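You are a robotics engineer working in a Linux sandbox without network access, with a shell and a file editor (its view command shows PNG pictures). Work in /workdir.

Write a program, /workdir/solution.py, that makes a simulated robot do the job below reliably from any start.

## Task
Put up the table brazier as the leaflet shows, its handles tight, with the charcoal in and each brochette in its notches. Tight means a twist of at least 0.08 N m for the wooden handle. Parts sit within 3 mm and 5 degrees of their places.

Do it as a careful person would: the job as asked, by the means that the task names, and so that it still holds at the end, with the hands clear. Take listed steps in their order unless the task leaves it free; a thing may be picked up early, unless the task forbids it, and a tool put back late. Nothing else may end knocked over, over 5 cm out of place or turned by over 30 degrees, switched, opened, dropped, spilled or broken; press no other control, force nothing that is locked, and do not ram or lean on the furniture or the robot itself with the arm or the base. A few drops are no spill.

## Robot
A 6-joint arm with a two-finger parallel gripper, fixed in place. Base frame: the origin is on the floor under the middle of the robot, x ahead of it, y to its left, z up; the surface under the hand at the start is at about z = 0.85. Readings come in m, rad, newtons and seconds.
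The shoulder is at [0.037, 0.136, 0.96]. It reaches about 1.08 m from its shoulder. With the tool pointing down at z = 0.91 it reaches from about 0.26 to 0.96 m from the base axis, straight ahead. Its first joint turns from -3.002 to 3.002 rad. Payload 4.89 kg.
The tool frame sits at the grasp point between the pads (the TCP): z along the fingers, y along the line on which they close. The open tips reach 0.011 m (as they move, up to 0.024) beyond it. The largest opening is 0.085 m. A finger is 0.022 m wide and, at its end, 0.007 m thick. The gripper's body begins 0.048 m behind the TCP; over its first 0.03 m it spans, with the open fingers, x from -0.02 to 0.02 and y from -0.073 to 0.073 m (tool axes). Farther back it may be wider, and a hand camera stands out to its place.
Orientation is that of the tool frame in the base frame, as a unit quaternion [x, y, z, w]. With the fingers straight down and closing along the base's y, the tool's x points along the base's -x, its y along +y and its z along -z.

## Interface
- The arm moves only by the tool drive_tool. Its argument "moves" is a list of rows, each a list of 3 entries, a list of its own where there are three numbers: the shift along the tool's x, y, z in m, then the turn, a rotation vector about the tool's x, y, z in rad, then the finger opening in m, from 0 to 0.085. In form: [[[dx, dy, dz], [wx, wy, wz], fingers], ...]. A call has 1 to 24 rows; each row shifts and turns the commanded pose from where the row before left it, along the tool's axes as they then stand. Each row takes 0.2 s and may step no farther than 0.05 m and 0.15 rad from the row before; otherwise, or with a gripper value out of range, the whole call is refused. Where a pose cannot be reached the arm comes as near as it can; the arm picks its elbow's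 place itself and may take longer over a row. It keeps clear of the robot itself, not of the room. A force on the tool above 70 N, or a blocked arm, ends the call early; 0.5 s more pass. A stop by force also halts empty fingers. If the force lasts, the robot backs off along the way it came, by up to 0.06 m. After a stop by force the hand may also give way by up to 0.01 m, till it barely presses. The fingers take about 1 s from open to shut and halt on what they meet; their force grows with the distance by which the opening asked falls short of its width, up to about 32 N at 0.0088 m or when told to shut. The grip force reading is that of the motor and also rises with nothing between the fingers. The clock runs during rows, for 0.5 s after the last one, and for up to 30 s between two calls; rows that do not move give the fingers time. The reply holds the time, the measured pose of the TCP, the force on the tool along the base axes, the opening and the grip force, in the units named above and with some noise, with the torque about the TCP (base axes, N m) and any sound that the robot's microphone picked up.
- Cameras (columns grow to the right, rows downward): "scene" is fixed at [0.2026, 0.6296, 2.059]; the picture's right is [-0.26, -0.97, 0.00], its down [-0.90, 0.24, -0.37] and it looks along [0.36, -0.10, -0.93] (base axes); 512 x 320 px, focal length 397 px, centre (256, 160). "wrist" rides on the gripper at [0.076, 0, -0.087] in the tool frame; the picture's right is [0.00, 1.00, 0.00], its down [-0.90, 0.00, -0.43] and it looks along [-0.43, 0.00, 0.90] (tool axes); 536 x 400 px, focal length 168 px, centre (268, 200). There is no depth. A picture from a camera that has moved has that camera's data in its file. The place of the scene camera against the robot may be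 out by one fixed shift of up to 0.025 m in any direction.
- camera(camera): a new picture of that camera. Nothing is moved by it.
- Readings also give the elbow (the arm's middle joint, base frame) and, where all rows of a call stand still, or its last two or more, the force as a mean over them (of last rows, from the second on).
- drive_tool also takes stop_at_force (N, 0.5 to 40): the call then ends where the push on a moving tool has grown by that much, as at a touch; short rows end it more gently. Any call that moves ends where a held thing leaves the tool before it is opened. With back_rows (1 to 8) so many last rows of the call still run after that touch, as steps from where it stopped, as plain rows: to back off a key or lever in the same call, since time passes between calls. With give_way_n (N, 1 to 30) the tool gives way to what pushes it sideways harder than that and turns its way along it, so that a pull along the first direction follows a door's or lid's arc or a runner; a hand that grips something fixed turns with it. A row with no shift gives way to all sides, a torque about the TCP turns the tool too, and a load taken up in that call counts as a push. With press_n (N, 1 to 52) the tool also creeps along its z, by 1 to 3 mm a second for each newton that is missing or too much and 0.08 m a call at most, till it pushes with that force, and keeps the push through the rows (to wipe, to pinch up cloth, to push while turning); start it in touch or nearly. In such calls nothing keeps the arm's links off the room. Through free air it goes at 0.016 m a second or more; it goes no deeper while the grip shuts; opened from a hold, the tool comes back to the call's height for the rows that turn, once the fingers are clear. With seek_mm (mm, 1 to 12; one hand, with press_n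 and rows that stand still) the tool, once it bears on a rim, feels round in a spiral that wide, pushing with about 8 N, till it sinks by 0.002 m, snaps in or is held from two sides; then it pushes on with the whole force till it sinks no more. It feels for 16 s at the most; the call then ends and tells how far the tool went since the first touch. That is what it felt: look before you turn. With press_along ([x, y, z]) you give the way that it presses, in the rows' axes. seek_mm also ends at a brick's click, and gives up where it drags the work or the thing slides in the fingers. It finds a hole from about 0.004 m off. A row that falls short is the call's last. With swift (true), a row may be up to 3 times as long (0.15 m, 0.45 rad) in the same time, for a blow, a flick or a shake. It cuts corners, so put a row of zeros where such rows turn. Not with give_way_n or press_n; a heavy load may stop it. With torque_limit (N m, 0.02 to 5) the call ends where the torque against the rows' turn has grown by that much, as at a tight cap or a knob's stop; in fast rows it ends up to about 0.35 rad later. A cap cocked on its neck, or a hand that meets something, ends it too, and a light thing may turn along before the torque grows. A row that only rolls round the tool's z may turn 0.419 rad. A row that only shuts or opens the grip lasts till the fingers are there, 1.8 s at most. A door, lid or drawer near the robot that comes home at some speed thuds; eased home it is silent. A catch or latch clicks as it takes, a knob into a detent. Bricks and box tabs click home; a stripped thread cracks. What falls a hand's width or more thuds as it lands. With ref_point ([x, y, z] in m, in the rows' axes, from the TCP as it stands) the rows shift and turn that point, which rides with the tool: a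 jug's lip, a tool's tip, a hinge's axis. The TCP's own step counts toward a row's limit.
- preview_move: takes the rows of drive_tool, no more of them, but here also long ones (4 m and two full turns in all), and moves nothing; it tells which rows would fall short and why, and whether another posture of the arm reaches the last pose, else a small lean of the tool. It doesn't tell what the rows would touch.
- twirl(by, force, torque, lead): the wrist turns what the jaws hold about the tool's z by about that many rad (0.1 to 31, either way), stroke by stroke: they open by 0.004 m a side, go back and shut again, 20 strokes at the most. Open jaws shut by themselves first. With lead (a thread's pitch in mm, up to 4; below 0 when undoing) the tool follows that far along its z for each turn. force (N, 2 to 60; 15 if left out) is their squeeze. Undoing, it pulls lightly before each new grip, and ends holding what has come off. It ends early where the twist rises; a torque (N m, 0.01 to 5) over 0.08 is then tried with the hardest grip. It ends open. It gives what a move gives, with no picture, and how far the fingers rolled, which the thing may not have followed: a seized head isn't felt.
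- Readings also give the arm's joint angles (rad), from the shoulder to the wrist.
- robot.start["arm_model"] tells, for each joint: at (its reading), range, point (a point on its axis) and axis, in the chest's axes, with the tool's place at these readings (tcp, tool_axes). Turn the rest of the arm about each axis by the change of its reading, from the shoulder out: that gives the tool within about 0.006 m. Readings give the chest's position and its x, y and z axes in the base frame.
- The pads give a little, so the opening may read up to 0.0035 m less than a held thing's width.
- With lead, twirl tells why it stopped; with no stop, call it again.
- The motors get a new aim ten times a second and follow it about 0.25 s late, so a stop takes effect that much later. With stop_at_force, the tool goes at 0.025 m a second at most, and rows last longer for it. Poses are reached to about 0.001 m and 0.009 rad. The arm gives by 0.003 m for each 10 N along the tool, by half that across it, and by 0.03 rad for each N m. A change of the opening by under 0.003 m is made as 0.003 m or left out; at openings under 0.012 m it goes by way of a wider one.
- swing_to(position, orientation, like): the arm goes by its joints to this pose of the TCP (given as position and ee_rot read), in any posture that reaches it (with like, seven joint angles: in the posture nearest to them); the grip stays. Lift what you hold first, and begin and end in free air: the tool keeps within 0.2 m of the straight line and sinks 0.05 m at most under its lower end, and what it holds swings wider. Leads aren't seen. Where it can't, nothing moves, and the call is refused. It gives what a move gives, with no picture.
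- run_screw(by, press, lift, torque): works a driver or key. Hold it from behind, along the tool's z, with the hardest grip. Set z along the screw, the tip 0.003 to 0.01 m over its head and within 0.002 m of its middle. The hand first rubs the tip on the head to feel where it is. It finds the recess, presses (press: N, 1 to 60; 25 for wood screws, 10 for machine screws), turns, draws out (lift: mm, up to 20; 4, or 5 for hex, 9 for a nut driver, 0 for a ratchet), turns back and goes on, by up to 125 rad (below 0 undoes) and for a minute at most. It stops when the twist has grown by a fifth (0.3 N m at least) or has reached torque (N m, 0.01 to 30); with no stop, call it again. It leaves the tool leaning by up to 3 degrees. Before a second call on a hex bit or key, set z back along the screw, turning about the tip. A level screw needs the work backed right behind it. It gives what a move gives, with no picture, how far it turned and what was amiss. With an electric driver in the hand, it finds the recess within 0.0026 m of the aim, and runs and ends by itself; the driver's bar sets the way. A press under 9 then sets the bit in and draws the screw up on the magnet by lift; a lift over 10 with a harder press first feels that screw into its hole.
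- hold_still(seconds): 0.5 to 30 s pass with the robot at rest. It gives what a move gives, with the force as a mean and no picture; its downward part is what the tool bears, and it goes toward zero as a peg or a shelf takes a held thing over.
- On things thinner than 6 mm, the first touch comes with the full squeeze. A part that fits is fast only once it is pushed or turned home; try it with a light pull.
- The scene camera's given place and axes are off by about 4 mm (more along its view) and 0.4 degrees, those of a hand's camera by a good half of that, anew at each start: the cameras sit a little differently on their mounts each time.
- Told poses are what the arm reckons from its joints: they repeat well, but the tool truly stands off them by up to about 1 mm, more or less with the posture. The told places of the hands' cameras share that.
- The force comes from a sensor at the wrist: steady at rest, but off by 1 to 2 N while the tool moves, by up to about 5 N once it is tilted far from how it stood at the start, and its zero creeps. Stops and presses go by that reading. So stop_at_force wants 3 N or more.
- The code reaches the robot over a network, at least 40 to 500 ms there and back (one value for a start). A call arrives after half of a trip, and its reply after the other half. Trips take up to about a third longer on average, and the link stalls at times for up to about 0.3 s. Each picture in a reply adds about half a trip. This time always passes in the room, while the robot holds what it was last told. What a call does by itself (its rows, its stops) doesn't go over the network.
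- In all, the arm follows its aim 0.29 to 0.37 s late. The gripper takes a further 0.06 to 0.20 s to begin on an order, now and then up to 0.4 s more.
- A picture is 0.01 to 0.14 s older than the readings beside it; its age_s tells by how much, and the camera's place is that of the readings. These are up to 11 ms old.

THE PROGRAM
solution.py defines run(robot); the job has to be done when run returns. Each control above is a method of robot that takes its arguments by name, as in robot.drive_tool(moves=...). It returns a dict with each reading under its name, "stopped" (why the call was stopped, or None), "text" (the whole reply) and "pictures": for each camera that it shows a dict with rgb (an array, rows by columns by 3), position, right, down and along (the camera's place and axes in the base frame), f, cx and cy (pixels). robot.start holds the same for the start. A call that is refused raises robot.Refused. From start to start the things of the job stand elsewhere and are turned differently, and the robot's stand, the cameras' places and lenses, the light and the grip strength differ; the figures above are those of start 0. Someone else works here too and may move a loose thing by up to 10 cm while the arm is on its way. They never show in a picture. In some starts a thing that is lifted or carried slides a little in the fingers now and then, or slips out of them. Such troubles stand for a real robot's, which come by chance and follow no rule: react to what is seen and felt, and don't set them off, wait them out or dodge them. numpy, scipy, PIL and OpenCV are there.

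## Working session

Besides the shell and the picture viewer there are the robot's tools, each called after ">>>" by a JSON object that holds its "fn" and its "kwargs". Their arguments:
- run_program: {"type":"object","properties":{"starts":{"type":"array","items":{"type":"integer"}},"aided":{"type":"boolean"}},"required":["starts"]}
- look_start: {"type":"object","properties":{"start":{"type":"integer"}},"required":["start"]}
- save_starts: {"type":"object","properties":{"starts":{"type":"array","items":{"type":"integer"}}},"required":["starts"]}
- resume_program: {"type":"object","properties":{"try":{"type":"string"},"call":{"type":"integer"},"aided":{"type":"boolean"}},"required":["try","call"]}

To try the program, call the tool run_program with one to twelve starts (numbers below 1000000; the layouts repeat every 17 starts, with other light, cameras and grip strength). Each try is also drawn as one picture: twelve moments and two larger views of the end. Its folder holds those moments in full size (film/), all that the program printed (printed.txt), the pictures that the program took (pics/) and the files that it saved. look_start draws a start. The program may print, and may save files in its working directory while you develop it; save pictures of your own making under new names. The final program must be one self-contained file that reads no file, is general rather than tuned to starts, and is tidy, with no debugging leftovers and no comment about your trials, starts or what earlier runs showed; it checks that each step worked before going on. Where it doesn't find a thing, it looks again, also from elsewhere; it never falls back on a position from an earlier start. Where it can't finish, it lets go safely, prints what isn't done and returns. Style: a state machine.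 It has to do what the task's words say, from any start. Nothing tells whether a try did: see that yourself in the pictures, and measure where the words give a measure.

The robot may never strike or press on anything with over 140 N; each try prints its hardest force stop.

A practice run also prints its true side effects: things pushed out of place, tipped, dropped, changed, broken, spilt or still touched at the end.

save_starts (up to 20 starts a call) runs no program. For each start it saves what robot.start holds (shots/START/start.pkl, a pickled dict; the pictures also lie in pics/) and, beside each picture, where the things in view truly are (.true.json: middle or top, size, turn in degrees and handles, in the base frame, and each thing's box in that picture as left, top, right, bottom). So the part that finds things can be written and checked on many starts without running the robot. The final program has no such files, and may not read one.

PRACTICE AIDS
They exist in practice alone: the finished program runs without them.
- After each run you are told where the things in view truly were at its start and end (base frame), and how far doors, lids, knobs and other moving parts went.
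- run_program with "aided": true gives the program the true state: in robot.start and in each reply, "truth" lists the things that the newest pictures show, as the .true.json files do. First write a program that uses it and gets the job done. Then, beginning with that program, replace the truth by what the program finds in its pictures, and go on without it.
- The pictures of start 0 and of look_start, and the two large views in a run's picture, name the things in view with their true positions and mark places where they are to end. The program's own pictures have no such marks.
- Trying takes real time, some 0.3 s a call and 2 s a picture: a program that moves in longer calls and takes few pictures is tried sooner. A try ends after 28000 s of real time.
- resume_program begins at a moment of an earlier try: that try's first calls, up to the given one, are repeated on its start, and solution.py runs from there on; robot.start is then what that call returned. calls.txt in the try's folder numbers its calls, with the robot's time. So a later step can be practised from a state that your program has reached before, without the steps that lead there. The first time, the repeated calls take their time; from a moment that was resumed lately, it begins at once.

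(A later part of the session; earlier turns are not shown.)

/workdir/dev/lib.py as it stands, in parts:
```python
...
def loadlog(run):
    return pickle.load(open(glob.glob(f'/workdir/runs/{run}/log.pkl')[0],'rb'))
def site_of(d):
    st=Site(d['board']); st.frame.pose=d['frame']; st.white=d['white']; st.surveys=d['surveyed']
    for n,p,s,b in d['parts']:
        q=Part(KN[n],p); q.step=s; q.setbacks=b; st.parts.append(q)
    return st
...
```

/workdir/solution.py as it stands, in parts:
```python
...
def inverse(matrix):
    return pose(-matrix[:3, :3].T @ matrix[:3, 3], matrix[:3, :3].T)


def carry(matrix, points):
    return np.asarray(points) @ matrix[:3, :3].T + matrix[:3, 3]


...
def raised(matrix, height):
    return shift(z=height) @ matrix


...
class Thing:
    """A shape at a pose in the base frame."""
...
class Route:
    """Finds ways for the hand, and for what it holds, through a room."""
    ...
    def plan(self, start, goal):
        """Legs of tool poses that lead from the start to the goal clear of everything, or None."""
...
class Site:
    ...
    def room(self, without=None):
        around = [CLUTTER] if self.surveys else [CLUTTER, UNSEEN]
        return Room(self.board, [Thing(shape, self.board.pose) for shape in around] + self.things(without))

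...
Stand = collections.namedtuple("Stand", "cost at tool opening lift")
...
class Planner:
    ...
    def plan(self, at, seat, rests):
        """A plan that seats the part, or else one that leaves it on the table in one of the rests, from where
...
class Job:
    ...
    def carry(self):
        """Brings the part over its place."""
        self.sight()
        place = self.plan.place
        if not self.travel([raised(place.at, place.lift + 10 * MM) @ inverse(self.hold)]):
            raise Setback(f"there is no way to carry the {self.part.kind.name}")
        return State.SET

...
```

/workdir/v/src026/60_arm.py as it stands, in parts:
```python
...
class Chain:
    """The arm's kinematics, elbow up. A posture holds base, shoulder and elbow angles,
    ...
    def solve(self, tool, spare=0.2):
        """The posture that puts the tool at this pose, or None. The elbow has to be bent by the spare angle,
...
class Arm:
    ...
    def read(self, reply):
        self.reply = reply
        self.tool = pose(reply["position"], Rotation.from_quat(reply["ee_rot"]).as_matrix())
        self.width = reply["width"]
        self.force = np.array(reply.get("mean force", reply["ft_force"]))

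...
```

>>> {"fn": "run_program", "kwargs": {"starts": [17,18,19,20,21,23,24,25,27,28,30,32], "aided": true}}

```text
start 17: the program ran to its end; ended at 2431 s after 841 calls; force stops 0; side effects: none; picture: runs/026_start17/film.png
truly, at the start (base frame, m): brazier frame middle [0.642, 0.365, 0.898], turned -90.0 degrees; ash pan middle [0.581, 0.821, 0.87], turned -162.0 degrees; fire grate middle [0.642, 0.665, 0.873], turned 0.0 degrees; charcoal briquette middle [0.528, 0.518, 0.872], turned 165.0 degrees; charcoal briquette middle [0.504, 0.455, 0.86], turned -61.0 degrees; charcoal briquette middle [0.462, 0.309, 0.86], turned 17.0 degrees; charcoal briquette middle [0.494, 0.256, 0.86], turned -150.0 degrees; charcoal briquette middle [0.557, 0.348, 0.872], turned 170.0 degrees; charcoal briquette middle [0.447, 0.36, 0.86], turned 160.0 degrees; end plate middle [0.574, 0.572, 0.892], turned 0.0 degrees; notched side middle [0.743, 0.485, 0.892], turned -90.0 degrees; end plate middle [0.574, 0.156, 0.892], turned 0.0 degrees; notched side middle [0.743, 0.245, 0.892], turned -90.0 degrees; kefta brochette middle [0.665, 0.113, 0.878], turned -90.0 degrees; chicken brochette middle [0.665, 0.035, 0.878], turned -90.0 degrees; pepper brochette middle [0.666, -0.043, 0.878], turned -90.0 degrees
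truly, at the end (base frame, m): brazier frame middle [0.642, 0.365, 0.898], turned -90.0 degrees; ash pan middle [0.642, 0.366, 0.9], turned -90.0 degrees; fire grate middle [0.642, 0.365, 0.919], turned 90.0 degrees; charcoal briquette middle [0.666, 0.433, 0.922], turned 103.0 degrees; charcoal briquette middle [0.666, 0.366, 0.922], turned -62.0 degrees; charcoal briquette middle [0.618, 0.366, 0.922], turned -48.0 degrees; charcoal briquette middle [0.618, 0.297, 0.922], turned -134.0 degrees; charcoal briquette middle [0.666, 0.297, 0.922], turned -179.0 degrees; charcoal briquette middle [0.619, 0.433, 0.922], turned -160.0 degrees; end plate middle [0.641, 0.48, 0.922], turned 0.0 degrees; notched side middle [0.592, 0.365, 0.922], turned -90.0 degrees; end plate middle [0.642, 0.25, 0.922], turned -180.0 degrees; notched side middle [0.692, 0.365, 0.922], turned -90.0 degrees; kefta brochette middle [0.619, 0.28, 0.947], turned -90.0 degrees; chicken brochette middle [0.62, 0.314, 0.947], turned -90.0 degrees; pepper brochette middle [0.619, 0.348, 0.947], turned -90.0 degrees
105 step 1 CHECK the grate is off its place by 1.2 mm and 0.1 degrees
274 step 7 CARRY DROP at [-78  44  83]
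359 step 9 CARRY DROP at [ -77 -192   72]
374 step 9 EXAMINE the end plate lies under something
428 step 9 SET the arm did not get through (stopped in row 6: the held thing left the tool; the commanded pose is now the mea
654 step 14 CARRY DROP at [ -13 -238   69]
the brazier is put up
end 841 undone [] t 4584

start 18: the program ran to its end; ended at 1846 s after 708 calls; force stops 0; side effects: none; picture: runs/026_start18/film.png
truly, at the start (base frame, m): brazier frame middle [0.642, 0.365, 0.898], turned -90.0 degrees; ash pan middle [0.585, 0.86, 0.868], turned 36.0 degrees; fire grate middle [0.592, 0.673, 0.873], turned 19.0 degrees; charcoal briquette middle [0.477, 0.468, 0.86], turned -135.0 degrees; charcoal briquette middle [0.483, 0.294, 0.86], turned -95.0 degrees; charcoal briquette middle [0.551, 0.381, 0.872], turned 127.0 degrees; charcoal briquette middle [0.542, 0.275, 0.872], turned -90.0 degrees; charcoal briquette middle [0.507, 0.212, 0.865], turned -77.0 degrees; end plate middle [0.574, 0.572, 0.892], turned 0.0 degrees; notched side middle [0.743, 0.485, 0.892], turned -90.0 degrees; end plate middle [0.574, 0.156, 0.892], turned 0.0 degrees; notched side middle [0.743, 0.245, 0.892], turned -90.0 degrees; kefta brochette middle [0.665, 0.113, 0.878], turned -90.0 degrees; chicken brochette middle [0.665, 0.035, 0.878], turned -90.0 degrees; pepper brochette middle [0.665, -0.043, 0.878], turned -90.0 degrees; pepper brochette middle [0.665, -0.082, 0.878], turned -90.0 degrees
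truly, at the end (base frame, m): brazier frame middle [0.642, 0.365, 0.898], turned -90.0 degrees; ash pan middle [0.643, 0.366, 0.9], turned 89.0 degrees; fire grate middle [0.642, 0.364, 0.919], turned 90.0 degrees; charcoal briquette middle [0.62, 0.365, 0.922], turned 171.0 degrees; charcoal briquette middle [0.666, 0.433, 0.922], turned -142.0 degrees; charcoal briquette middle [0.619, 0.296, 0.922], turned -100.0 degrees; charcoal briquette middle [0.666, 0.365, 0.922], turned 113.0 degrees; charcoal briquette middle [0.665, 0.296, 0.922], turned -91.0 degrees; charcoal briquette middle [0.619, 0.433, 0.922], turned -50.0 degrees; end plate middle [0.643, 0.481, 0.922], turned 0.0 degrees; notched side middle [0.692, 0.365, 0.922], turned -90.0 degrees; end plate middle [0.641, 0.25, 0.922], turned 0.0 degrees; notched side middle [0.592, 0.365, 0.922], turned -90.0 degrees; kefta brochette middle [0.62, 0.279, 0.947], turned -90.0 degrees; chicken brochette middle [0.619, 0.315, 0.947], turned -90.0 degrees; pepper brochette middle [0.62, 0.348, 0.947], turned -90.0 degrees
453 step 13 EXAMINE the handle is not where it was
514 step 14 CARRY DROP at [  23 -252   54]
the brazier is put up
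end 708 undone [] t 3728

start 19: the program ran to its end; ended at 3520 s after 1249 calls; force stops 0; side effects: none; picture: runs/026_start19/film.png
truly, at the start (base frame, m): brazier frame middle [0.692, 0.415, 0.898], turned -90.0 degrees; ash pan middle [0.613, 0.887, 0.87], turned 114.0 degrees; fire grate middle [0.692, 0.715, 0.873], turned 0.0 degrees; charcoal briquette middle [0.555, 0.572, 0.864], turned 89.0 degrees; charcoal briquette middle [0.542, 0.456, 0.86], turned -28.0 degrees; charcoal briquette middle [0.498, 0.309, 0.86], turned -178.0 degrees; charcoal briquette middle [0.505, 0.354, 0.86], turned -14.0 degrees; charcoal briquette middle [0.578, 0.288, 0.872], turned 122.0 degrees; charcoal briquette middle [0.54, 0.399, 0.86], turned -173.0 degrees; end plate middle [0.624, 0.622, 0.892], turned 0.0 degrees; notched side middle [0.793, 0.535, 0.892], turned -90.0 degrees; end plate middle [0.624, 0.206, 0.892], turned 0.0 degrees; notched side middle [0.793, 0.295, 0.892], turned -90.0 degrees; kefta brochette middle [0.715, 0.163, 0.878], turned -90.0 degrees; chicken brochette middle [0.715, 0.085, 0.878], turned -90.0 degrees; pepper brochette middle [0.715, 0.007, 0.878], turned -90.0 degrees
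truly, at the end (base frame, m): brazier frame middle [0.692, 0.415, 0.898], turned -90.0 degrees; ash pan middle [0.691, 0.415, 0.9], turned 90.0 degrees; fire grate middle [0.693, 0.414, 0.919], turned 90.0 degrees; charcoal briquette middle [0.669, 0.415, 0.922], turned -51.0 degrees; charcoal briquette middle [0.716, 0.415, 0.922], turned -30.0 degrees; charcoal briquette middle [0.668, 0.347, 0.922], turned -176.0 degrees; charcoal briquette middle [0.716, 0.483, 0.922], turned -49.0 degrees; charcoal briquette middle [0.716, 0.347, 0.922], turned 125.0 degrees; charcoal briquette middle [0.668, 0.483, 0.922], turned -172.0 degrees; end plate middle [0.693, 0.53, 0.922], turned 0.0 degrees; notched side middle [0.742, 0.414, 0.922], turned -90.0 degrees; end plate middle [0.693, 0.299, 0.922], turned 0.0 degrees; notched side middle [0.643, 0.416, 0.922], turned -90.0 degrees; kefta brochette middle [0.67, 0.33, 0.947], turned -90.0 degrees; chicken brochette middle [0.671, 0.363, 0.947], turned -90.0 degrees; pepper brochette middle [0.671, 0.398, 0.947], turned -90.0 degrees
48 step 0 PICK the ash pan has been moved
85 step 0 CARRY DROP at [-252   52   47]
142 step 1 CARRY DROP at [  0 300  53]
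184 step 1 CHECK the grate is off its place by 1.6 mm and 0.3 degrees
244 step 3 PICK the briquette has been moved
351 step 7 EXAMINE the briquette is not where it was
459 step 10 CARRY DROP at [ 51 -77 149]
507 step 11 EXAMINE the notched side is not where it was
520 step 11 EXAMINE there is no way to take the notched side
544 step 11 PICK the notched side is not in the fingers
572 step 11 CARRY the arm did not get through (stopped in row 5: the held thing left the tool; the commanded pose is now the mea
623 step 11 CARRY the arm did not get through (stopped in row 4: the held thing left the tool; the commanded pose is now the mea
761 step 12 SET the handle does not go into its place
807 step 12 SET the handle does not go into its place
945 step 14 EXAMINE the kefta brochette is not where it was
957 step 14 EXAMINE the kefta brochette is not where it was
969 step 14 EXAMINE the kefta brochette is not where it was
981 step 14 EXAMINE the kefta brochette is not where it was
993 step 14 EXAMINE the kefta brochette is not where it was
1005 step 14 EXAMINE the kefta brochette is not where it was
1112 step 17 CARRY DROP at [-141 -242   97]
1151 step 18 CHOOSE one chicken brochette is missing
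the brazier is put up
end 1249 undone [] t 6852

start 20: the program ran to its end; ended at 2051 s after 757 calls; force stops 0; side effects: none; picture: runs/026_start20/film.png
truly, at the start (base frame, m): brazier frame middle [0.742, 0.365, 0.898], turned -90.0 degrees; ash pan middle [0.671, 0.777, 0.87], turned 174.0 degrees; fire grate middle [0.742, 0.665, 0.873], turned 0.0 degrees; charcoal briquette middle [0.595, 0.531, 0.864], turned 89.0 degrees; charcoal briquette middle [0.572, 0.437, 0.86], turned 60.0 degrees; charcoal briquette middle [0.552, 0.314, 0.86], turned -15.0 degrees; charcoal briquette middle [0.581, 0.251, 0.86], turned 102.0 degrees; charcoal briquette middle [0.648, 0.368, 0.872], turned 141.0 degrees; charcoal briquette middle [0.591, 0.386, 0.86], turned -142.0 degrees; end plate middle [0.674, 0.572, 0.892], turned 0.0 degrees; notched side middle [0.843, 0.485, 0.892], turned -90.0 degrees; end plate middle [0.674, 0.156, 0.892], turned 0.0 degrees; notched side middle [0.843, 0.245, 0.892], turned -90.0 degrees; kefta brochette middle [0.765, 0.113, 0.878], turned -90.0 degrees; chicken brochette middle [0.765, 0.035, 0.878], turned -90.0 degrees; pepper brochette middle [0.765, -0.043, 0.878], turned -90.0 degrees
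truly, at the end (base frame, m): brazier frame middle [0.742, 0.365, 0.898], turned -90.0 degrees; ash pan middle [0.742, 0.365, 0.9], turned -90.0 degrees; fire grate middle [0.741, 0.366, 0.919], turned 90.0 degrees; charcoal briquette middle [0.719, 0.434, 0.922], turned -2.0 degrees; charcoal briquette middle [0.765, 0.434, 0.922], turned 46.0 degrees; charcoal briquette middle [0.718, 0.366, 0.922], turned -31.0 degrees; charcoal briquette middle [0.718, 0.298, 0.922], turned 111.0 degrees; charcoal briquette middle [0.765, 0.298, 0.922], turned 138.0 degrees; charcoal briquette middle [0.765, 0.366, 0.922], turned -168.0 degrees; end plate middle [0.742, 0.481, 0.922], turned 0.0 degrees; notched side middle [0.791, 0.365, 0.922], turned -90.0 degrees; end plate middle [0.742, 0.25, 0.922], turned 0.0 degrees; notched side middle [0.692, 0.365, 0.922], turned -90.0 degrees; kefta brochette middle [0.72, 0.281, 0.947], turned -90.0 degrees; chicken brochette middle [0.72, 0.315, 0.947], turned 90.0 degrees; pepper brochette middle [0.719, 0.348, 0.947], turned -90.0 degrees
73 step 0 CHECK the ash pan is off its place by 2.3 mm and 0.4 degrees
240 step 6 EXAMINE the briquette is not where it was
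583 step 15 CARRY DROP at [ -39 -190  113]
598 step 15 EXAMINE the chicken brochette lies under something
the brazier is put up
end 757 undone [] t 4272

start 21: the program ran to its end; ended at 3218 s after 1123 calls; force stops 0; side effects: none; picture: runs/026_start21/film.png
truly, at the start (base frame, m): brazier frame middle [0.792, 0.365, 0.898], turned -90.0 degrees; ash pan middle [0.734, 0.83, 0.87], turned -168.0 degrees; fire grate middle [0.702, 0.674, 0.873], turned 7.0 degrees; charcoal briquette middle [0.691, 0.529, 0.872], turned 95.0 degrees; charcoal briquette middle [0.653, 0.464, 0.864], turned 90.0 degrees; charcoal briquette middle [0.657, 0.395, 0.865], turned 145.0 degrees; charcoal briquette middle [0.704, 0.213, 0.872], turned 32.0 degrees; charcoal briquette middle [0.598, 0.231, 0.86], turned -160.0 degrees; charcoal briquette middle [0.637, 0.289, 0.86], turned 131.0 degrees; end plate middle [0.724, 0.572, 0.892], turned 0.0 degrees; notched side middle [0.893, 0.485, 0.892], turned -90.0 degrees; end plate middle [0.724, 0.156, 0.892], turned 0.0 degrees; notched side middle [0.893, 0.245, 0.892], turned -90.0 degrees; kefta brochette middle [0.815, 0.113, 0.878], turned -90.0 degrees; chicken brochette middle [0.815, 0.035, 0.878], turned -90.0 degrees; pepper brochette middle [0.815, -0.043, 0.878], turned -90.0 degrees
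truly, at the end (base frame, m): brazier frame middle [0.792, 0.365, 0.898], turned -90.0 degrees; ash pan middle [0.792, 0.364, 0.9], turned -90.0 degrees; fire grate middle [0.792, 0.364, 0.919], turned 90.0 degrees; charcoal briquette middle [0.816, 0.433, 0.922], turned 33.0 degrees; charcoal briquette middle [0.769, 0.431, 0.922], turned 6.0 degrees; charcoal briquette middle [0.769, 0.364, 0.922], turned 121.0 degrees; charcoal briquette middle [0.816, 0.295, 0.922], turned -17.0 degrees; charcoal briquette middle [0.768, 0.296, 0.922], turned -162.0 degrees; charcoal briquette middle [0.816, 0.365, 0.922], turned 113.0 degrees; end plate middle [0.79, 0.48, 0.922], turned 0.0 degrees; notched side middle [0.842, 0.366, 0.922], turned -90.0 degrees; end plate middle [0.793, 0.249, 0.922], turned 0.0 degrees; notched side middle [0.741, 0.364, 0.922], turned -90.0 degrees; kefta brochette middle [0.77, 0.28, 0.947], turned -90.0 degrees; chicken brochette middle [0.77, 0.314, 0.947], turned -90.0 degrees; pepper brochette middle [0.77, 0.347, 0.947], turned -90.0 degrees
71 step 0 CHECK the ash pan is off its place by 1.8 mm and 0.3 degrees
232 step 6 EXAMINE the briquette is not where it was
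339 step 9 CARRY DROP at [ -43 -147  121]
390 step 9 CARRY the arm did not get through (stopped in row 12: the held thing left the tool; the commanded pose is now the me
469 step 10 CARRY DROP at [  89 -106   75]
488 step 10 PICK the notched side has been moved
518 step 11 EXAMINE the notched side is not where it was
571 step 11 CARRY DROP at [-116   -8  124]
591 step 11 PICK the notched side is not in the fingers
611 step 11 PICK the notched side is not in the fingers
634 step 11 PICK the notched side is not in the fingers
657 step 11 PICK the notched side is not in the fingers
678 step 11 PICK the notched side is not in the fingers
724 step 11 CARRY the arm did not get through (stopped in row 11: the held thing left the tool; the commanded pose is now the me
753 step 11 SET the notched side is not in the fingers
1056 step 19 CARRY DROP at [  -1 -167  110]
the brazier is put up
end 1123 undone [] t 6129

start 23: the program ran to its end; ended at 713 s after 274 calls; force stops 0; side effects: none; picture: runs/026_start23/film.png
truly, at the start (base frame, m): brazier frame middle [0.592, 0.315, 0.898], turned -90.0 degrees; ash pan middle [0.58, 0.783, 0.87], turned 115.0 degrees; fire grate middle [0.525, 0.598, 0.873], turned 171.0 degrees; charcoal briquette middle [0.739, 0.582, 0.864], turned 84.0 degrees; charcoal briquette middle [0.413, 0.42, 0.86], turned 172.0 degrees; charcoal briquette middle [0.488, 0.255, 0.872], turned 18.0 degrees; charcoal briquette middle [0.41, 0.168, 0.86], turned -147.0 degrees; charcoal briquette middle [0.409, 0.343, 0.86], turned -105.0 degrees; charcoal briquette middle [0.436, 0.24, 0.86], turned 102.0 degrees; end plate middle [0.524, 0.522, 0.892], turned 0.0 degrees; notched side middle [0.693, 0.435, 0.892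], turned -90.0 degrees; end plate middle [0.524, 0.106, 0.892], turned 0.0 degrees; notched side middle [0.693, 0.195, 0.892], turned -90.0 degrees; kefta brochette middle [0.615, 0.063, 0.878], turned -90.0 degrees; chicken brochette middle [0.615, -0.015, 0.878], turned -90.0 degrees; pepper brochette middle [0.615, -0.093, 0.878], turned -90.0 degrees
truly, at the end (base frame, m): brazier frame middle [0.592, 0.315, 0.898], turned -90.0 degrees; ash pan middle [0.592, 0.314, 0.9], turned 90.0 degrees; fire grate middle [0.592, 0.316, 0.919], turned -90.0 degrees; charcoal briquette middle [0.352, 0.26, 0.864], turned 42.0 degrees; charcoal briquette middle [0.615, 0.384, 0.922], turned 170.0 degrees; charcoal briquette middle [0.615, 0.248, 0.922], turned 18.0 degrees; charcoal briquette middle [0.568, 0.248, 0.922], turned -130.0 degrees; charcoal briquette middle [0.568, 0.316, 0.922], turned -134.0 degrees; charcoal briquette middle [0.615, 0.316, 0.922], turned 84.0 degrees; end plate middle [0.524, 0.522, 0.892], turned 0.0 degrees; notched side middle [0.693, 0.435, 0.892], turned -90.0 degrees; end plate middle [0.524, 0.106, 0.892], turned 0.0 degrees; notched side middle [0.693, 0.195, 0.892], turned -90.0 degrees; kefta brochette middle [0.616, 0.063, 0.878], turned -90.0 degrees; chicken brochette middle [0.616, -0.015, 0.878], turned -90.0 degrees; pepper brochette middle [0.616, -0.093, 0.878], turned -90.0 degrees
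270 step 7 CARRY the arm did not get through (out of reach)
274 step 7 SEARCH there is no view of that part of the table
274 step 7 CHOOSE one briquette is missing
274 step 7 SURVEY there is no view of that part of the table
274 step 7 CHOOSE one briquette is missing
274 step 7 SURVEY there is no view of that part of the table
274 step 7 SURVEY there is no view of that part of the table
274 step 7 CHOOSE one briquette is missing
274 step 7 SURVEY there is no view of that part of the table
274 step 7 SURVEY there is no view of that part of the table
274 step 7 CHOOSE one briquette is missing
274 step 7 SURVEY there is no view of that part of the table
274 step 7 SURVEY there is no view of that part of the table
274 step 7 CHOOSE one briquette is missing
274 step 7 SURVEY there is no view of that part of the table
not done: briquette, end plate, end plate, notched side, notched side, handle, handle, kefta brochette, chicken brochette, pepper brochette, pepper brochette, chicken brochette, kefta brochette
end 274 undone [7, 8, 9, 10, 11, 12, 13, 14, 15, 16, 17, 18, 19] t 2004

start 24: the program ran to its end; ended at 3271 s after 1124 calls; force stops 0; side effects: none; picture: runs/026_start24/film.png
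truly, at the start (base frame, m): brazier frame middle [0.692, 0.365, 0.898], turned -90.0 degrees; ash pan middle [0.661, 0.836, 0.87], turned 146.0 degrees; fire grate middle [0.692, 0.665, 0.873], turned 0.0 degrees; charcoal briquette middle [0.598, 0.195, 0.872], turned 69.0 degrees; charcoal briquette middle [0.529, 0.449, 0.86], turned -4.0 degrees; charcoal briquette middle [0.557, 0.393, 0.865], turned -123.0 degrees; charcoal briquette middle [0.526, 0.314, 0.86], turned -80.0 degrees; charcoal briquette middle [0.605, 0.336, 0.872], turned 85.0 degrees; charcoal briquette middle [0.545, 0.241, 0.86], turned 56.0 degrees; end plate middle [0.624, 0.572, 0.892], turned 0.0 degrees; notched side middle [0.793, 0.485, 0.892], turned -90.0 degrees; end plate middle [0.624, 0.156, 0.892], turned 0.0 degrees; notched side middle [0.793, 0.245, 0.892], turned -90.0 degrees; kefta brochette middle [0.715, 0.113, 0.878], turned -90.0 degrees; chicken brochette middle [0.715, 0.035, 0.878], turned -90.0 degrees; pepper brochette middle [0.716, -0.043, 0.878], turned -90.0 degrees
truly, at the end (base frame, m): brazier frame middle [0.692, 0.365, 0.898], turned -90.0 degrees; ash pan middle [0.692, 0.365, 0.9], turned 90.0 degrees; fire grate middle [0.691, 0.365, 0.919], turned 90.0 degrees; charcoal briquette middle [0.668, 0.297, 0.922], turned -9.0 degrees; charcoal briquette middle [0.713, 0.433, 0.922], turned -7.0 degrees; charcoal briquette middle [0.668, 0.433, 0.922], turned -96.0 degrees; charcoal briquette middle [0.715, 0.365, 0.922], turned -97.0 degrees; charcoal briquette middle [0.715, 0.296, 0.922], turned 98.0 degrees; charcoal briquette middle [0.669, 0.365, 0.922], turned 55.0 degrees; end plate middle [0.691, 0.48, 0.922], turned 0.0 degrees;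 notched side middle [0.742, 0.366, 0.922], turned -90.0 degrees; end plate middle [0.69, 0.25, 0.922], turned 0.0 degrees; notched side middle [0.641, 0.365, 0.922], turned -90.0 degrees; kefta brochette middle [0.67, 0.281, 0.947], turned -90.0 degrees; chicken brochette middle [0.67, 0.314, 0.947], turned -90.0 degrees; pepper brochette middle [0.668, 0.348, 0.947], turned -90.0 degrees
361 step 10 CARRY DROP at [ 44 -28 149]
407 step 11 EXAMINE the notched side is not where it was
420 step 11 EXAMINE there is no way to take the notched side
438 step 11 EXAMINE there is no way to take the notched side
453 step 11 EXAMINE there is no way to take the notched side
469 step 11 EXAMINE there is no way to take the notched side
492 step 11 PICK the notched side is not in the fingers
516 step 11 PICK the notched side is not in the fingers
543 step 11 PICK the notched side is not in the fingers
569 step 11 PICK the notched side is not in the fingers
585 step 11 EXAMINE there is no way to take the notched side
607 step 11 PICK the arm did not get through (stopped in row 17: the force on the tool changed by as much as was asked; the com
619 step 11 PICK the arm did not get through (stopped in row 16: the force on the tool changed by as much as was asked; the com
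710 step 11 CARRY DROP at [-126   64  150]
1076 step 19 CARRY DROP at [  21 -268   69]
the brazier is put up
end 1124 undone [] t 6309

start 25: the program ran to its end; ended at 2648 s after 941 calls; force stops 0; side effects: none; picture: runs/026_start25/film.png
truly, at the start (base frame, m): brazier frame middle [0.592, 0.465, 0.898], turned -90.0 degrees; ash pan middle [0.532, 0.911, 0.87], turned -6.0 degrees; fire grate middle [0.514, 0.767, 0.873], turned -179.0 degrees; charcoal briquette middle [0.483, 0.631, 0.872], turned 48.0 degrees; charcoal briquette middle [0.415, 0.581, 0.86], turned 89.0 degrees; charcoal briquette middle [0.411, 0.412, 0.86], turned -130.0 degrees; charcoal briquette middle [0.492, 0.461, 0.872], turned -9.0 degrees; charcoal briquette middle [0.411, 0.357, 0.86], turned 41.0 degrees; charcoal briquette middle [0.496, 0.386, 0.872], turned 104.0 degrees; end plate middle [0.524, 0.672, 0.892], turned 0.0 degrees; notched side middle [0.693, 0.585, 0.892], turned -90.0 degrees; end plate middle [0.524, 0.256, 0.892], turned 0.0 degrees; notched side middle [0.693, 0.345, 0.892], turned -90.0 degrees; kefta brochette middle [0.615, 0.213, 0.878], turned -90.0 degrees; chicken brochette middle [0.615, 0.135, 0.878], turned -90.0 degrees; pepper brochette middle [0.615, 0.057, 0.878], turned -90.0 degrees
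truly, at the end (base frame, m): brazier frame middle [0.592, 0.465, 0.898], turned -90.0 degrees; ash pan middle [0.593, 0.465, 0.9], turned -90.0 degrees; fire grate middle [0.591, 0.464, 0.919], turned -90.0 degrees; charcoal briquette middle [0.616, 0.533, 0.922], turned 1.0 degrees; charcoal briquette middle [0.569, 0.465, 0.922], turned 43.0 degrees; charcoal briquette middle [0.569, 0.396, 0.922], turned -149.0 degrees; charcoal briquette middle [0.616, 0.465, 0.922], turned -43.0 degrees; charcoal briquette middle [0.569, 0.533, 0.922], turned 29.0 degrees; charcoal briquette middle [0.616, 0.397, 0.922], turned 131.0 degrees; end plate middle [0.592, 0.581, 0.922], turned 0.0 degrees; notched side middle [0.542, 0.464, 0.922], turned -90.0 degrees; end plate middle [0.593, 0.349, 0.922], turned 0.0 degrees; notched side middle [0.642, 0.465, 0.922], turned -90.0 degrees; kefta brochette middle [0.57, 0.38, 0.947], turned -90.0 degrees; chicken brochette middle [0.57, 0.516, 0.947], turned -90.0 degrees; pepper brochette middle [0.57, 0.448, 0.947], turned -90.0 degrees
235 step 6 EXAMINE the briquette is not where it was
369 step 10 CARRY DROP at [ 101 -119   96]
440 step 11 SET the notched side does not go into its place
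457 step 11 EXAMINE the notched side is not where it was
503 step 11 SET the arm did not get through (stopped in row 6: the held thing left the tool; the commanded pose is now the mea
717 step 15 PICK the chicken brochette has been moved
759 step 16 CARRY DROP at [  23 -408   49]
802 step 16 CHECK the pepper brochette is off its place by 2.1 mm and 0.3 degrees
865 step 18 CARRY the arm did not get through (stopped in row 8: the held thing left the tool; the commanded pose is now the mea
the brazier is put up
end 941 undone [] t 5267

start 27: the program ran to its end; ended at 2343 s after 887 calls; force stops 0; side effects: none; picture: runs/026_start27/film.png
truly, at the start (base frame, m): brazier frame middle [0.692, 0.365, 0.898], turned -90.0 degrees; ash pan middle [0.697, 0.864, 0.868], turned 98.0 degrees; fire grate middle [0.652, 0.667, 0.873], turned -3.0 degrees; charcoal briquette middle [0.559, 0.522, 0.866], turned -48.0 degrees; charcoal briquette middle [0.592, 0.455, 0.872], turned -90.0 degrees; charcoal briquette middle [0.544, 0.21, 0.864], turned -86.0 degrees; charcoal briquette middle [0.516, 0.309, 0.86], turned -158.0 degrees; charcoal briquette middle [0.495, 0.213, 0.86], turned -64.0 degrees; charcoal briquette middle [0.542, 0.372, 0.86], turned -81.0 degrees; end plate middle [0.624, 0.572, 0.892], turned 0.0 degrees; notched side middle [0.793, 0.485, 0.892], turned -90.0 degrees; end plate middle [0.624, 0.156, 0.892], turned 0.0 degrees; notched side middle [0.793, 0.245, 0.892], turned -90.0 degrees; kefta brochette middle [0.715, 0.113, 0.878], turned -90.0 degrees; chicken brochette middle [0.715, 0.035, 0.878], turned -90.0 degrees; pepper brochette middle [0.716, -0.043, 0.878], turned -90.0 degrees
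truly, at the end (base frame, m): brazier frame middle [0.692, 0.365, 0.898], turned -90.0 degrees; ash pan middle [0.692, 0.365, 0.9], turned 90.0 degrees; fire grate middle [0.693, 0.365, 0.919], turned 90.0 degrees; charcoal briquette middle [0.669, 0.367, 0.922], turned -39.0 degrees; charcoal briquette middle [0.716, 0.365, 0.922], turned -125.0 degrees; charcoal briquette middle [0.669, 0.433, 0.922], turned -65.0 degrees; charcoal briquette middle [0.716, 0.434, 0.922], turned -146.0 degrees; charcoal briquette middle [0.669, 0.297, 0.922], turned -53.0 degrees; charcoal briquette middle [0.717, 0.298, 0.922], turned -67.0 degrees; end plate middle [0.692, 0.48, 0.922], turned 0.0 degrees; notched side middle [0.641, 0.365, 0.922], turned -90.0 degrees; end plate middle [0.692, 0.25, 0.922], turned 0.0 degrees; notched side middle [0.743, 0.366, 0.922], turned -90.0 degrees; kefta brochette middle [0.671, 0.28, 0.947], turned -90.0 degrees; chicken brochette middle [0.671, 0.314, 0.947], turned -90.0 degrees; pepper brochette middle [0.67, 0.348, 0.947], turned -90.0 degrees
48 step 0 PICK the ash pan has been moved
117 step 1 CARRY DROP at [-41 280  72]
174 step 2 CARRY DROP at [-89 -43  79]
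359 step 7 SET the briquette does not go into its place
501 step 11 CARRY DROP at [101 119  63]
523 step 11 PICK the arm did not get through (stopped in row 16: the force on the tool changed by as much as was asked; the com
613 step 13 EXAMINE the handle is not where it was
698 step 14 CARRY DROP at [-171 -190   71]
the brazier is put up
end 887 undone [] t 4889

start 28: the program ran to its end; ended at 2299 s after 842 calls; force stops 0; side effects: none; picture: runs/026_start28/film.png
truly, at the start (base frame, m): brazier frame middle [0.592, 0.315, 0.898], turned -90.0 degrees; ash pan middle [0.592, 0.73, 0.87], turned 0.0 degrees; fire grate middle [0.592, 0.615, 0.873], turned 0.0 degrees; charcoal briquette middle [0.448, 0.488, 0.864], turned -95.0 degrees; charcoal briquette middle [0.437, 0.403, 0.86], turned 7.0 degrees; charcoal briquette middle [0.492, 0.345, 0.872], turned -90.0 degrees; charcoal briquette middle [0.477, 0.296, 0.872], turned -171.0 degrees; charcoal briquette middle [0.409, 0.26, 0.86], turned -61.0 degrees; charcoal briquette middle [0.409, 0.173, 0.86], turned -29.0 degrees; end plate middle [0.524, 0.522, 0.892], turned 0.0 degrees; notched side middle [0.693, 0.435, 0.892], turned -90.0 degrees; end plate middle [0.524, 0.106, 0.892], turned 0.0 degrees; notched side middle [0.693, 0.195, 0.892], turned -90.0 degrees; kefta brochette middle [0.615, 0.063, 0.878], turned -90.0 degrees; chicken brochette middle [0.615, -0.015, 0.878], turned -90.0 degrees; pepper brochette middle [0.615, -0.093, 0.878], turned -90.0 degrees
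truly, at the end (base frame, m): brazier frame middle [0.592, 0.315, 0.898], turned -90.0 degrees; ash pan middle [0.592, 0.315, 0.9], turned 90.0 degrees; fire grate middle [0.592, 0.314, 0.919], turned 90.0 degrees; charcoal briquette middle [0.568, 0.382, 0.922], turned 69.0 degrees; charcoal briquette middle [0.615, 0.314, 0.922], turned -9.0 degrees; charcoal briquette middle [0.57, 0.314, 0.922], turned -155.0 degrees; charcoal briquette middle [0.616, 0.247, 0.922], turned 174.0 degrees; charcoal briquette middle [0.616, 0.383, 0.922], turned -105.0 degrees; charcoal briquette middle [0.569, 0.246, 0.922], turned -28.0 degrees; end plate middle [0.592, 0.43, 0.922], turned 0.0 degrees; notched side middle [0.541, 0.315, 0.922], turned -90.0 degrees; end plate middle [0.592, 0.199, 0.922], turned 0.0 degrees; notched side middle [0.641, 0.315, 0.922], turned -90.0 degrees; kefta brochette middle [0.57, 0.23, 0.947], turned -90.0 degrees; chicken brochette middle [0.571, 0.264, 0.947], turned -90.0 degrees; pepper brochette middle [0.57, 0.298, 0.947], turned -90.0 degrees
137 step 3 CARRY DROP at [-178  -41   64]
393 step 11 CARRY DROP at [ 45  68 146]
545 step 13 CARRY the arm did not get through (stopped in row 18: the held thing left the tool; the commanded pose is now the me
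631 step 7 CHECK the briquette is off its place by 9.9 mm and 24.4 degrees
the brazier is put up
end 842 undone [] t 4864

start 30: the program ran to its end; ended at 2220 s after 767 calls; force stops 0; side effects: none; picture: runs/026_start30/film.png
truly, at the start (base frame, m): brazier frame middle [0.742, 0.365, 0.898], turned -90.0 degrees; ash pan middle [0.703, 0.84, 0.869], turned -39.0 degrees; fire grate middle [0.742, 0.665, 0.873], turned 0.0 degrees; charcoal briquette middle [0.642, 0.515, 0.872], turned -90.0 degrees; charcoal briquette middle [0.567, 0.446, 0.86], turned 108.0 degrees; charcoal briquette middle [0.544, 0.375, 0.86], turned 159.0 degrees; charcoal briquette middle [0.553, 0.3, 0.86], turned 108.0 degrees; charcoal briquette middle [0.598, 0.38, 0.86], turned 36.0 degrees; charcoal briquette middle [0.629, 0.28, 0.872], turned 24.0 degrees; end plate middle [0.674, 0.572, 0.892], turned 0.0 degrees; notched side middle [0.843, 0.485, 0.892], turned -90.0 degrees; end plate middle [0.674, 0.156, 0.892], turned 0.0 degrees; notched side middle [0.843, 0.245, 0.892], turned -90.0 degrees; kefta brochette middle [0.765, 0.113, 0.878], turned -90.0 degrees; chicken brochette middle [0.765, 0.035, 0.878], turned -90.0 degrees; pepper brochette middle [0.766, -0.043, 0.878], turned -90.0 degrees
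truly, at the end (base frame, m): brazier frame middle [0.741, 0.365, 0.898], turned -90.0 degrees; ash pan middle [0.741, 0.365, 0.9], turned -90.0 degrees; fire grate middle [0.742, 0.365, 0.919], turned 90.0 degrees; charcoal briquette middle [0.766, 0.433, 0.922], turned 177.0 degrees; charcoal briquette middle [0.718, 0.365, 0.922], turned 80.0 degrees; charcoal briquette middle [0.719, 0.434, 0.922], turned 159.0 degrees; charcoal briquette middle [0.718, 0.297, 0.922], turned 104.0 degrees; charcoal briquette middle [0.766, 0.366, 0.922], turned 31.0 degrees; charcoal briquette middle [0.764, 0.298, 0.922], turned 26.0 degrees; end plate middle [0.741, 0.481, 0.922], turned 0.0 degrees; notched side middle [0.791, 0.365, 0.922], turned -90.0 degrees; end plate middle [0.741, 0.25, 0.922], turned 0.0 degrees; notched side middle [0.691, 0.366, 0.922], turned -90.0 degrees; kefta brochette middle [0.72, 0.28, 0.947], turned -90.0 degrees; chicken brochette middle [0.719, 0.314, 0.947], turned -90.0 degrees; pepper brochette middle [0.719, 0.348, 0.947], turned -90.0 degrees
120 step 1 CHECK the grate is off its place by 1.4 mm and 0.1 degrees
484 step 12 SET the handle does not go into its place
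the brazier is put up
end 767 undone [] t 4403

start 32: the program ran to its end; ended at 2297 s after 872 calls; force stops 0; side effects: none; picture: runs/026_start32/film.png
truly, at the start (base frame, m): brazier frame middle [0.642, 0.415, 0.898], turned -90.0 degrees; ash pan middle [0.561, 0.888, 0.869], turned 179.0 degrees; fire grate middle [0.642, 0.715, 0.873], turned 0.0 degrees; charcoal briquette middle [0.538, 0.577, 0.872], turned -93.0 degrees; charcoal briquette middle [0.489, 0.462, 0.86], turned -61.0 degrees; charcoal briquette middle [0.478, 0.375, 0.86], turned -35.0 degrees; charcoal briquette middle [0.536, 0.331, 0.872], turned 45.0 degrees; charcoal briquette middle [0.456, 0.269, 0.86], turned 28.0 degrees; charcoal briquette middle [0.542, 0.265, 0.872], turned -90.0 degrees; end plate middle [0.574, 0.622, 0.892], turned 0.0 degrees; notched side middle [0.743, 0.535, 0.892], turned -90.0 degrees; end plate middle [0.574, 0.206, 0.892], turned 0.0 degrees; notched side middle [0.743, 0.295, 0.892], turned -90.0 degrees; kefta brochette middle [0.665, 0.163, 0.878], turned -90.0 degrees; chicken brochette middle [0.665, 0.085, 0.878], turned -90.0 degrees; pepper brochette middle [0.665, 0.007, 0.878], turned -90.0 degrees
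truly, at the end (base frame, m): brazier frame middle [0.642, 0.415, 0.898], turned -90.0 degrees; ash pan middle [0.642, 0.415, 0.9], turned 90.0 degrees; fire grate middle [0.643, 0.416, 0.919], turned 90.0 degrees; charcoal briquette middle [0.666, 0.484, 0.922], turned -145.0 degrees; charcoal briquette middle [0.666, 0.416, 0.922], turned -78.0 degrees; charcoal briquette middle [0.619, 0.416, 0.922], turned -65.0 degrees; charcoal briquette middle [0.667, 0.347, 0.922], turned 40.0 degrees; charcoal briquette middle [0.62, 0.484, 0.922], turned 43.0 degrees; charcoal briquette middle [0.619, 0.348, 0.922], turned -135.0 degrees; end plate middle [0.642, 0.531, 0.922], turned 0.0 degrees; notched side middle [0.692, 0.415, 0.922], turned -90.0 degrees; end plate middle [0.641, 0.3, 0.922], turned -180.0 degrees; notched side middle [0.591, 0.415, 0.922], turned -90.0 degrees; kefta brochette middle [0.62, 0.331, 0.947], turned -90.0 degrees; chicken brochette middle [0.62, 0.365, 0.947], turned -90.0 degrees; pepper brochette middle [0.62, 0.398, 0.947], turned 90.0 degrees
304 step 8 PICK DROP at [-67 207  47]
361 step 9 CARRY DROP at [ -88 -207   54]
470 step 11 CARRY DROP at [ 100 -119   71]
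698 step 16 PICK the arm did not get through (stopped in row 7: the held thing left the tool; the commanded pose is now the mea
777 step 18 CARRY the arm did not get through (stopped in row 10: the held thing left the tool; the commanded pose is now the me
801 step 18 CARRY the arm did not get through (stopped in row 6: the held thing left the tool; the commanded pose is now the mea
the brazier is put up
end 872 undone [] t 4604
```

```bash
cd /workdir
cat dev/t27.py | head -30; tail -22 runs/026_start23/verbose.txt | head -12 | cut -c1-200
```

```text
# last true places of the plates etc. in aided runs
exec(open('/workdir/dev/lib.py').read())
for run in sys.argv[1:]:
    L=loadlog(run); last={}
    f=L[-1]['snap']['frame'][:3,3]; F=shift(*np.round((f[:2]-(.642,.365))/.025)*.025+(.642,.365),.892)
    for e in looks(L):
        for t in e['truth'] or []:
            for k,s in enumerate(STEPS):
                m=carry(F@s.seat,s.kind.shape.middle)
                if s.kind.name in t['name'] and norm(t['centre']-m)<0.008: last[k]=((t['centre']-m)*1e3,t.get('tilt'),e['call'])
    print(run[9:],' '.join('%d(%.1f,%.1f|%s)'%(k,*last[k][0][:2],last[k][1]) for k in (8,9,10,11) if k in last),'|',' '.join('%.1f,%.1f,%.1f'%tuple(last[k][0]) for k in range(14,20) if k in last))
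231 step 7 briquette [146.8 267.4   2.7] tilt 89 merit 0.77 plan 12.4 lean 22 final 0 err [-0.1  0.4  0.6] t90 t 1712
   held 241 [-0.1 -0.4 -0.1] [0. 0.] sup 0.63 w 26.5 f 9 err [-0.   0.6  0.6] t90
   held 246 [ 0.1 -0.1 -0. ] [0. 0.] sup 0.72 w 26.5 f 8 err [-0.   0.4  0.3] t91
   stop 252 stopped in row 14: the force on the tool chan [ 0.3 -0.1 -0.1]
   lower 252 h 0.6 drift [0. 0. 0.] off [0.5 0.6]
258 step 7 briquette [-169.6  -39.2    1.9] tilt 90 merit 0.88 plan 5.7 lean 32 final 1 err [-0.7 -0.2 -0.1] t90 t 1807
   held 269 [-0.3  0.1 -0.2] [0. 0.] sup 0.71 w 26.5 f 8 err [ 0.4 -0.3  0.3] t90
!! 270 CARRY the arm did not get through (out of reach)
!! 274 SEARCH there is no view of that part of the table
!! 274 CHOOSE one briquette is missing
!! 274 SURVEY there is no view of that part of the table
!! 274 CHOOSE one briquette is missing
```

```bash
cd /workdir && python3 dev/t27.py $(ls runs | grep ^026) | cut -c1-200; cat > dev/t61.py <<'E'
exec(open('/workdir/dev/lib.py').read())
np.set_printoptions(precision=3)
L=loadlog('026_start23'); ch=Chain(L[0]['start']); print(ch.foot,np.array(L[0]['start']['arm_model']['range']).tolist())
for e in L[1:]:
    if 257<=e['call']<=274 and e['kind']=='state' and e['state'] in('PICK','CARRY','RECOVER','SEARCH'):
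        d=e['snap']; print(e['call'],e['state'],d['aim'][:3,3],d['aim'][:3,2],ch.solve(d['aim'],.02),d['hold'] is not None)
        if e['state']=='PICK': print('pick',ch.solve(d['plan'][2][2],.02),'place',ch.solve(d['plan'][3][2],.02))
        if e['state']=='SEARCH': break
E
python3 dev/t61.py; sed -n '266,276p' runs/026_start23/calls.txt | cut -c1-200
```

```text
17 8(-1.0,-0.5|2) 9(0.0,0.5|0) 10(-0.5,0.0|0) 11(0.5,0.0|0) | -0.4,0.0,-0.3 0.6,0.0,-0.3 -0.4,0.0,-0.3
18 8(1.0,0.5|0) 9(-1.0,0.5|2) 10(-0.5,0.0|2) 11(0.5,0.0|0) | 0.6,-1.0,-0.3 -0.4,1.0,-0.3 0.6,0.0,-0.3 0.6,1.0,-0.3
19 8(1.0,-0.5|0) 9(1.0,-0.5|0) 10(-0.5,-1.0|0) 11(1.5,1.0|0) | 0.6,0.0,-0.3 1.6,-1.0,-0.3 1.6,0.0,-0.3
20 8(0.0,0.5|0) 9(0.0,0.5|0) 10(-1.5,0.0|0) 11(0.5,0.0|0) | 0.6,1.0,-0.3 0.6,1.0,-0.3 -0.4,0.0,-0.3
21 8(-2.0,-0.5|0) 9(1.0,-0.5|0) 10(-0.5,1.0|0) 11(-0.5,-1.0|0) | 0.6,0.0,-0.3 0.6,0.0,-0.3 0.6,-1.0,-0.3
23  | 
24 8(-1.0,-0.5|0) 9(-2.0,0.5|0) 10(-0.5,1.0|1) 11(-0.5,0.0|0) | 0.6,1.0,-0.3 0.6,0.0,-0.3 -1.4,0.0,-0.3
25 8(0.0,0.5|0) 9(1.0,-0.5|0) 10(-0.5,0.0|0) 11(0.5,-1.0|0) | 0.6,0.0,-0.3 0.6,0.0,-0.3 0.6,0.0,-0.3
27 8(-0.0,-0.5|0) 9(-0.0,0.5|0) 10(0.5,1.0|0) 11(-0.5,0.0|0) | 1.6,0.0,-0.3 1.6,0.0,-0.3 0.6,0.0,-0.3
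28 8(0.0,-0.5|0) 9(0.0,-0.5|0) 10(-1.5,0.0|2) 11(-0.5,0.0|0) | 0.6,0.0,-0.3 1.6,0.0,-0.3 0.6,0.0,-0.3 0.6,0.0,-0.3
30 8(-1.0,0.5|0) 9(-1.0,0.5|0) 10(-1.5,0.0|0) 11(-0.5,1.0|0) | 0.6,0.0,-0.3 -0.4,0.0,-0.3 -0.4,0.0,-0.3
32 8(0.0,0.5|0) 9(-1.0,0.5|0) 10(-0.5,0.0|0) 11(-0.5,0.0|0) | 0.6,1.0,-0.3 0.6,1.0,-0.3 0.6,0.0,-0.3
[0.06 0.   0.96] [[-2.96706, 2.96706], [-1.65806, 1.95477], [0.0, 0.0], [0.03491, 2.86234], [-1.15192, 4.76475], [-2.96706, 2.96706], [-3.05433, 3.05433]]
258 PICK [0.398 0.248 0.929] [-0.375  0.001 -0.927] [ 0.25   0.1    1.987  0.373  0.094 -2.851] False
pick [ 0.49   0.11   2.547 -0.518 -0.22   2.691] place [ 0.387  0.448  2.276 -1.008  0.112  0.072]
268 CARRY [0.404 0.275 0.9  ] [ 0.529  0.035 -0.848] [ 0.489  0.038  2.529 -0.519 -0.22   2.691] True
270 RECOVER [0.335 0.253 0.908] [ 0.6    0.162 -0.783] None True
273 SEARCH [0.335 0.253 0.908] [ 0.6    0.162 -0.783] None False
266 694.8 s drive_tool
267 696.5 s drive_tool
268 698.7 s drive_tool
269 698.8 s camera
270 703.1 s drive_tool
271 707.8 s drive_tool
272 709.6 s drive_tool
273 710.9 s drive_tool
274 712.8 s drive_tool
```

```bash
cd /workdir && cat > dev/t62.py <<'E'
exec(open('/workdir/dev/lib.py').read())
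np.set_printoptions(precision=3)
L=loadlog('026_start23'); ch=Chain(L[0]['start']); print(ch.upper,ch.fore,ch.sideways,ch.wrist,ch.flange); print(np.array(L[0]['start']['arm_model']['point']))
d=next(e for e in L if e['call']==270 and e['state']=='RECOVER')['snap']; d0=next(e for e in L if e['call']==268 and e['state']=='CARRY')['snap']
st=site_of(d); p=st.parts[d['part']]; pl=Stand(*d['plan'][3])
R=Route(ch,st.room(p),.0265,Thing(p.shape,d['hold'])); legs=R.plan(d0['aim'],raised(pl.at,pl.lift+.01)@inverse(d['hold']))
for leg in legs:
    print('leg',len(leg))
    for t in leg[::max(1,len(leg)//6)]: print('  ',t[:3,3],t[:3,2],ch.solve(t,0),carry(t,(.082,0,-.1)))
print(d['aim'])
E
python3 dev/t62.py; grep -rl preview_move runs/*/solution.py | head -3
```

```text
0.42502979795808005 0.3919582120486608 0.13398273802791874 0.10003323427568327 0.24202000682928815
[[ 0.06   0.     0.   ]
 [-0.004  0.122  0.   ]
 [-0.004  0.122  0.   ]
 [ 0.042 -0.002  0.425]
 [ 0.389  0.178  0.456]
 [ 0.33   0.291  0.456]
 [ 0.419  0.337  0.356]]
leg 53
   [0.402 0.275 0.9  ] [ 0.532  0.039 -0.846] [ 0.489  0.033  2.537 -0.523 -0.216  2.666] [0.418 0.266 1.028]
   [0.385 0.269 0.903] [ 0.55   0.072 -0.832] None [0.396 0.24  1.028]
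   [0.367 0.263 0.905] [ 0.569  0.105 -0.816] None [0.372 0.214 1.025]
   [0.349 0.257 0.907] [ 0.587  0.137 -0.798] None [0.345 0.191 1.018]
   [0.33  0.251 0.908] [ 0.605  0.169 -0.778] None [0.317 0.171 1.009]
   [0.312 0.246 0.91 ] [ 0.622  0.199 -0.757] None [0.286 0.154 0.997]
   [0.292 0.241 0.911] [ 0.639  0.229 -0.734] None [0.255 0.14  0.983]
leg 82
   [0.286 0.24  0.913] [ 0.649  0.247 -0.72 ] None [0.242 0.136 0.976]
   [0.329 0.264 0.931] [ 0.665  0.277 -0.694] None [0.272 0.158 0.978]
   [0.373 0.288 0.946] [ 0.681  0.306 -0.665] None [0.303 0.183 0.977]
   [0.417 0.31  0.957] [ 0.695  0.335 -0.636] None [0.336 0.211 0.973]
   [0.461 0.332 0.964] [ 0.709  0.363 -0.605] [ 0.406  0.159  2.508 -0.92   0.053  0.535] [0.369 0.241 0.967]
   [0.503 0.353 0.967] [ 0.721  0.389 -0.573] [ 0.398  0.258  2.401 -0.959  0.08   0.327] [0.402 0.273 0.96 ]
   [0.545 0.372 0.966] [ 0.733  0.415 -0.539] [ 0.39   0.356  2.293 -0.997  0.106  0.12 ] [0.436 0.305 0.951]
[[ 0.593 -0.536  0.6    0.335]
 [-0.747 -0.645  0.162  0.253]
 [ 0.3   -0.544 -0.783  0.908]
 [ 0.     0.     0.     1.   ]]
```

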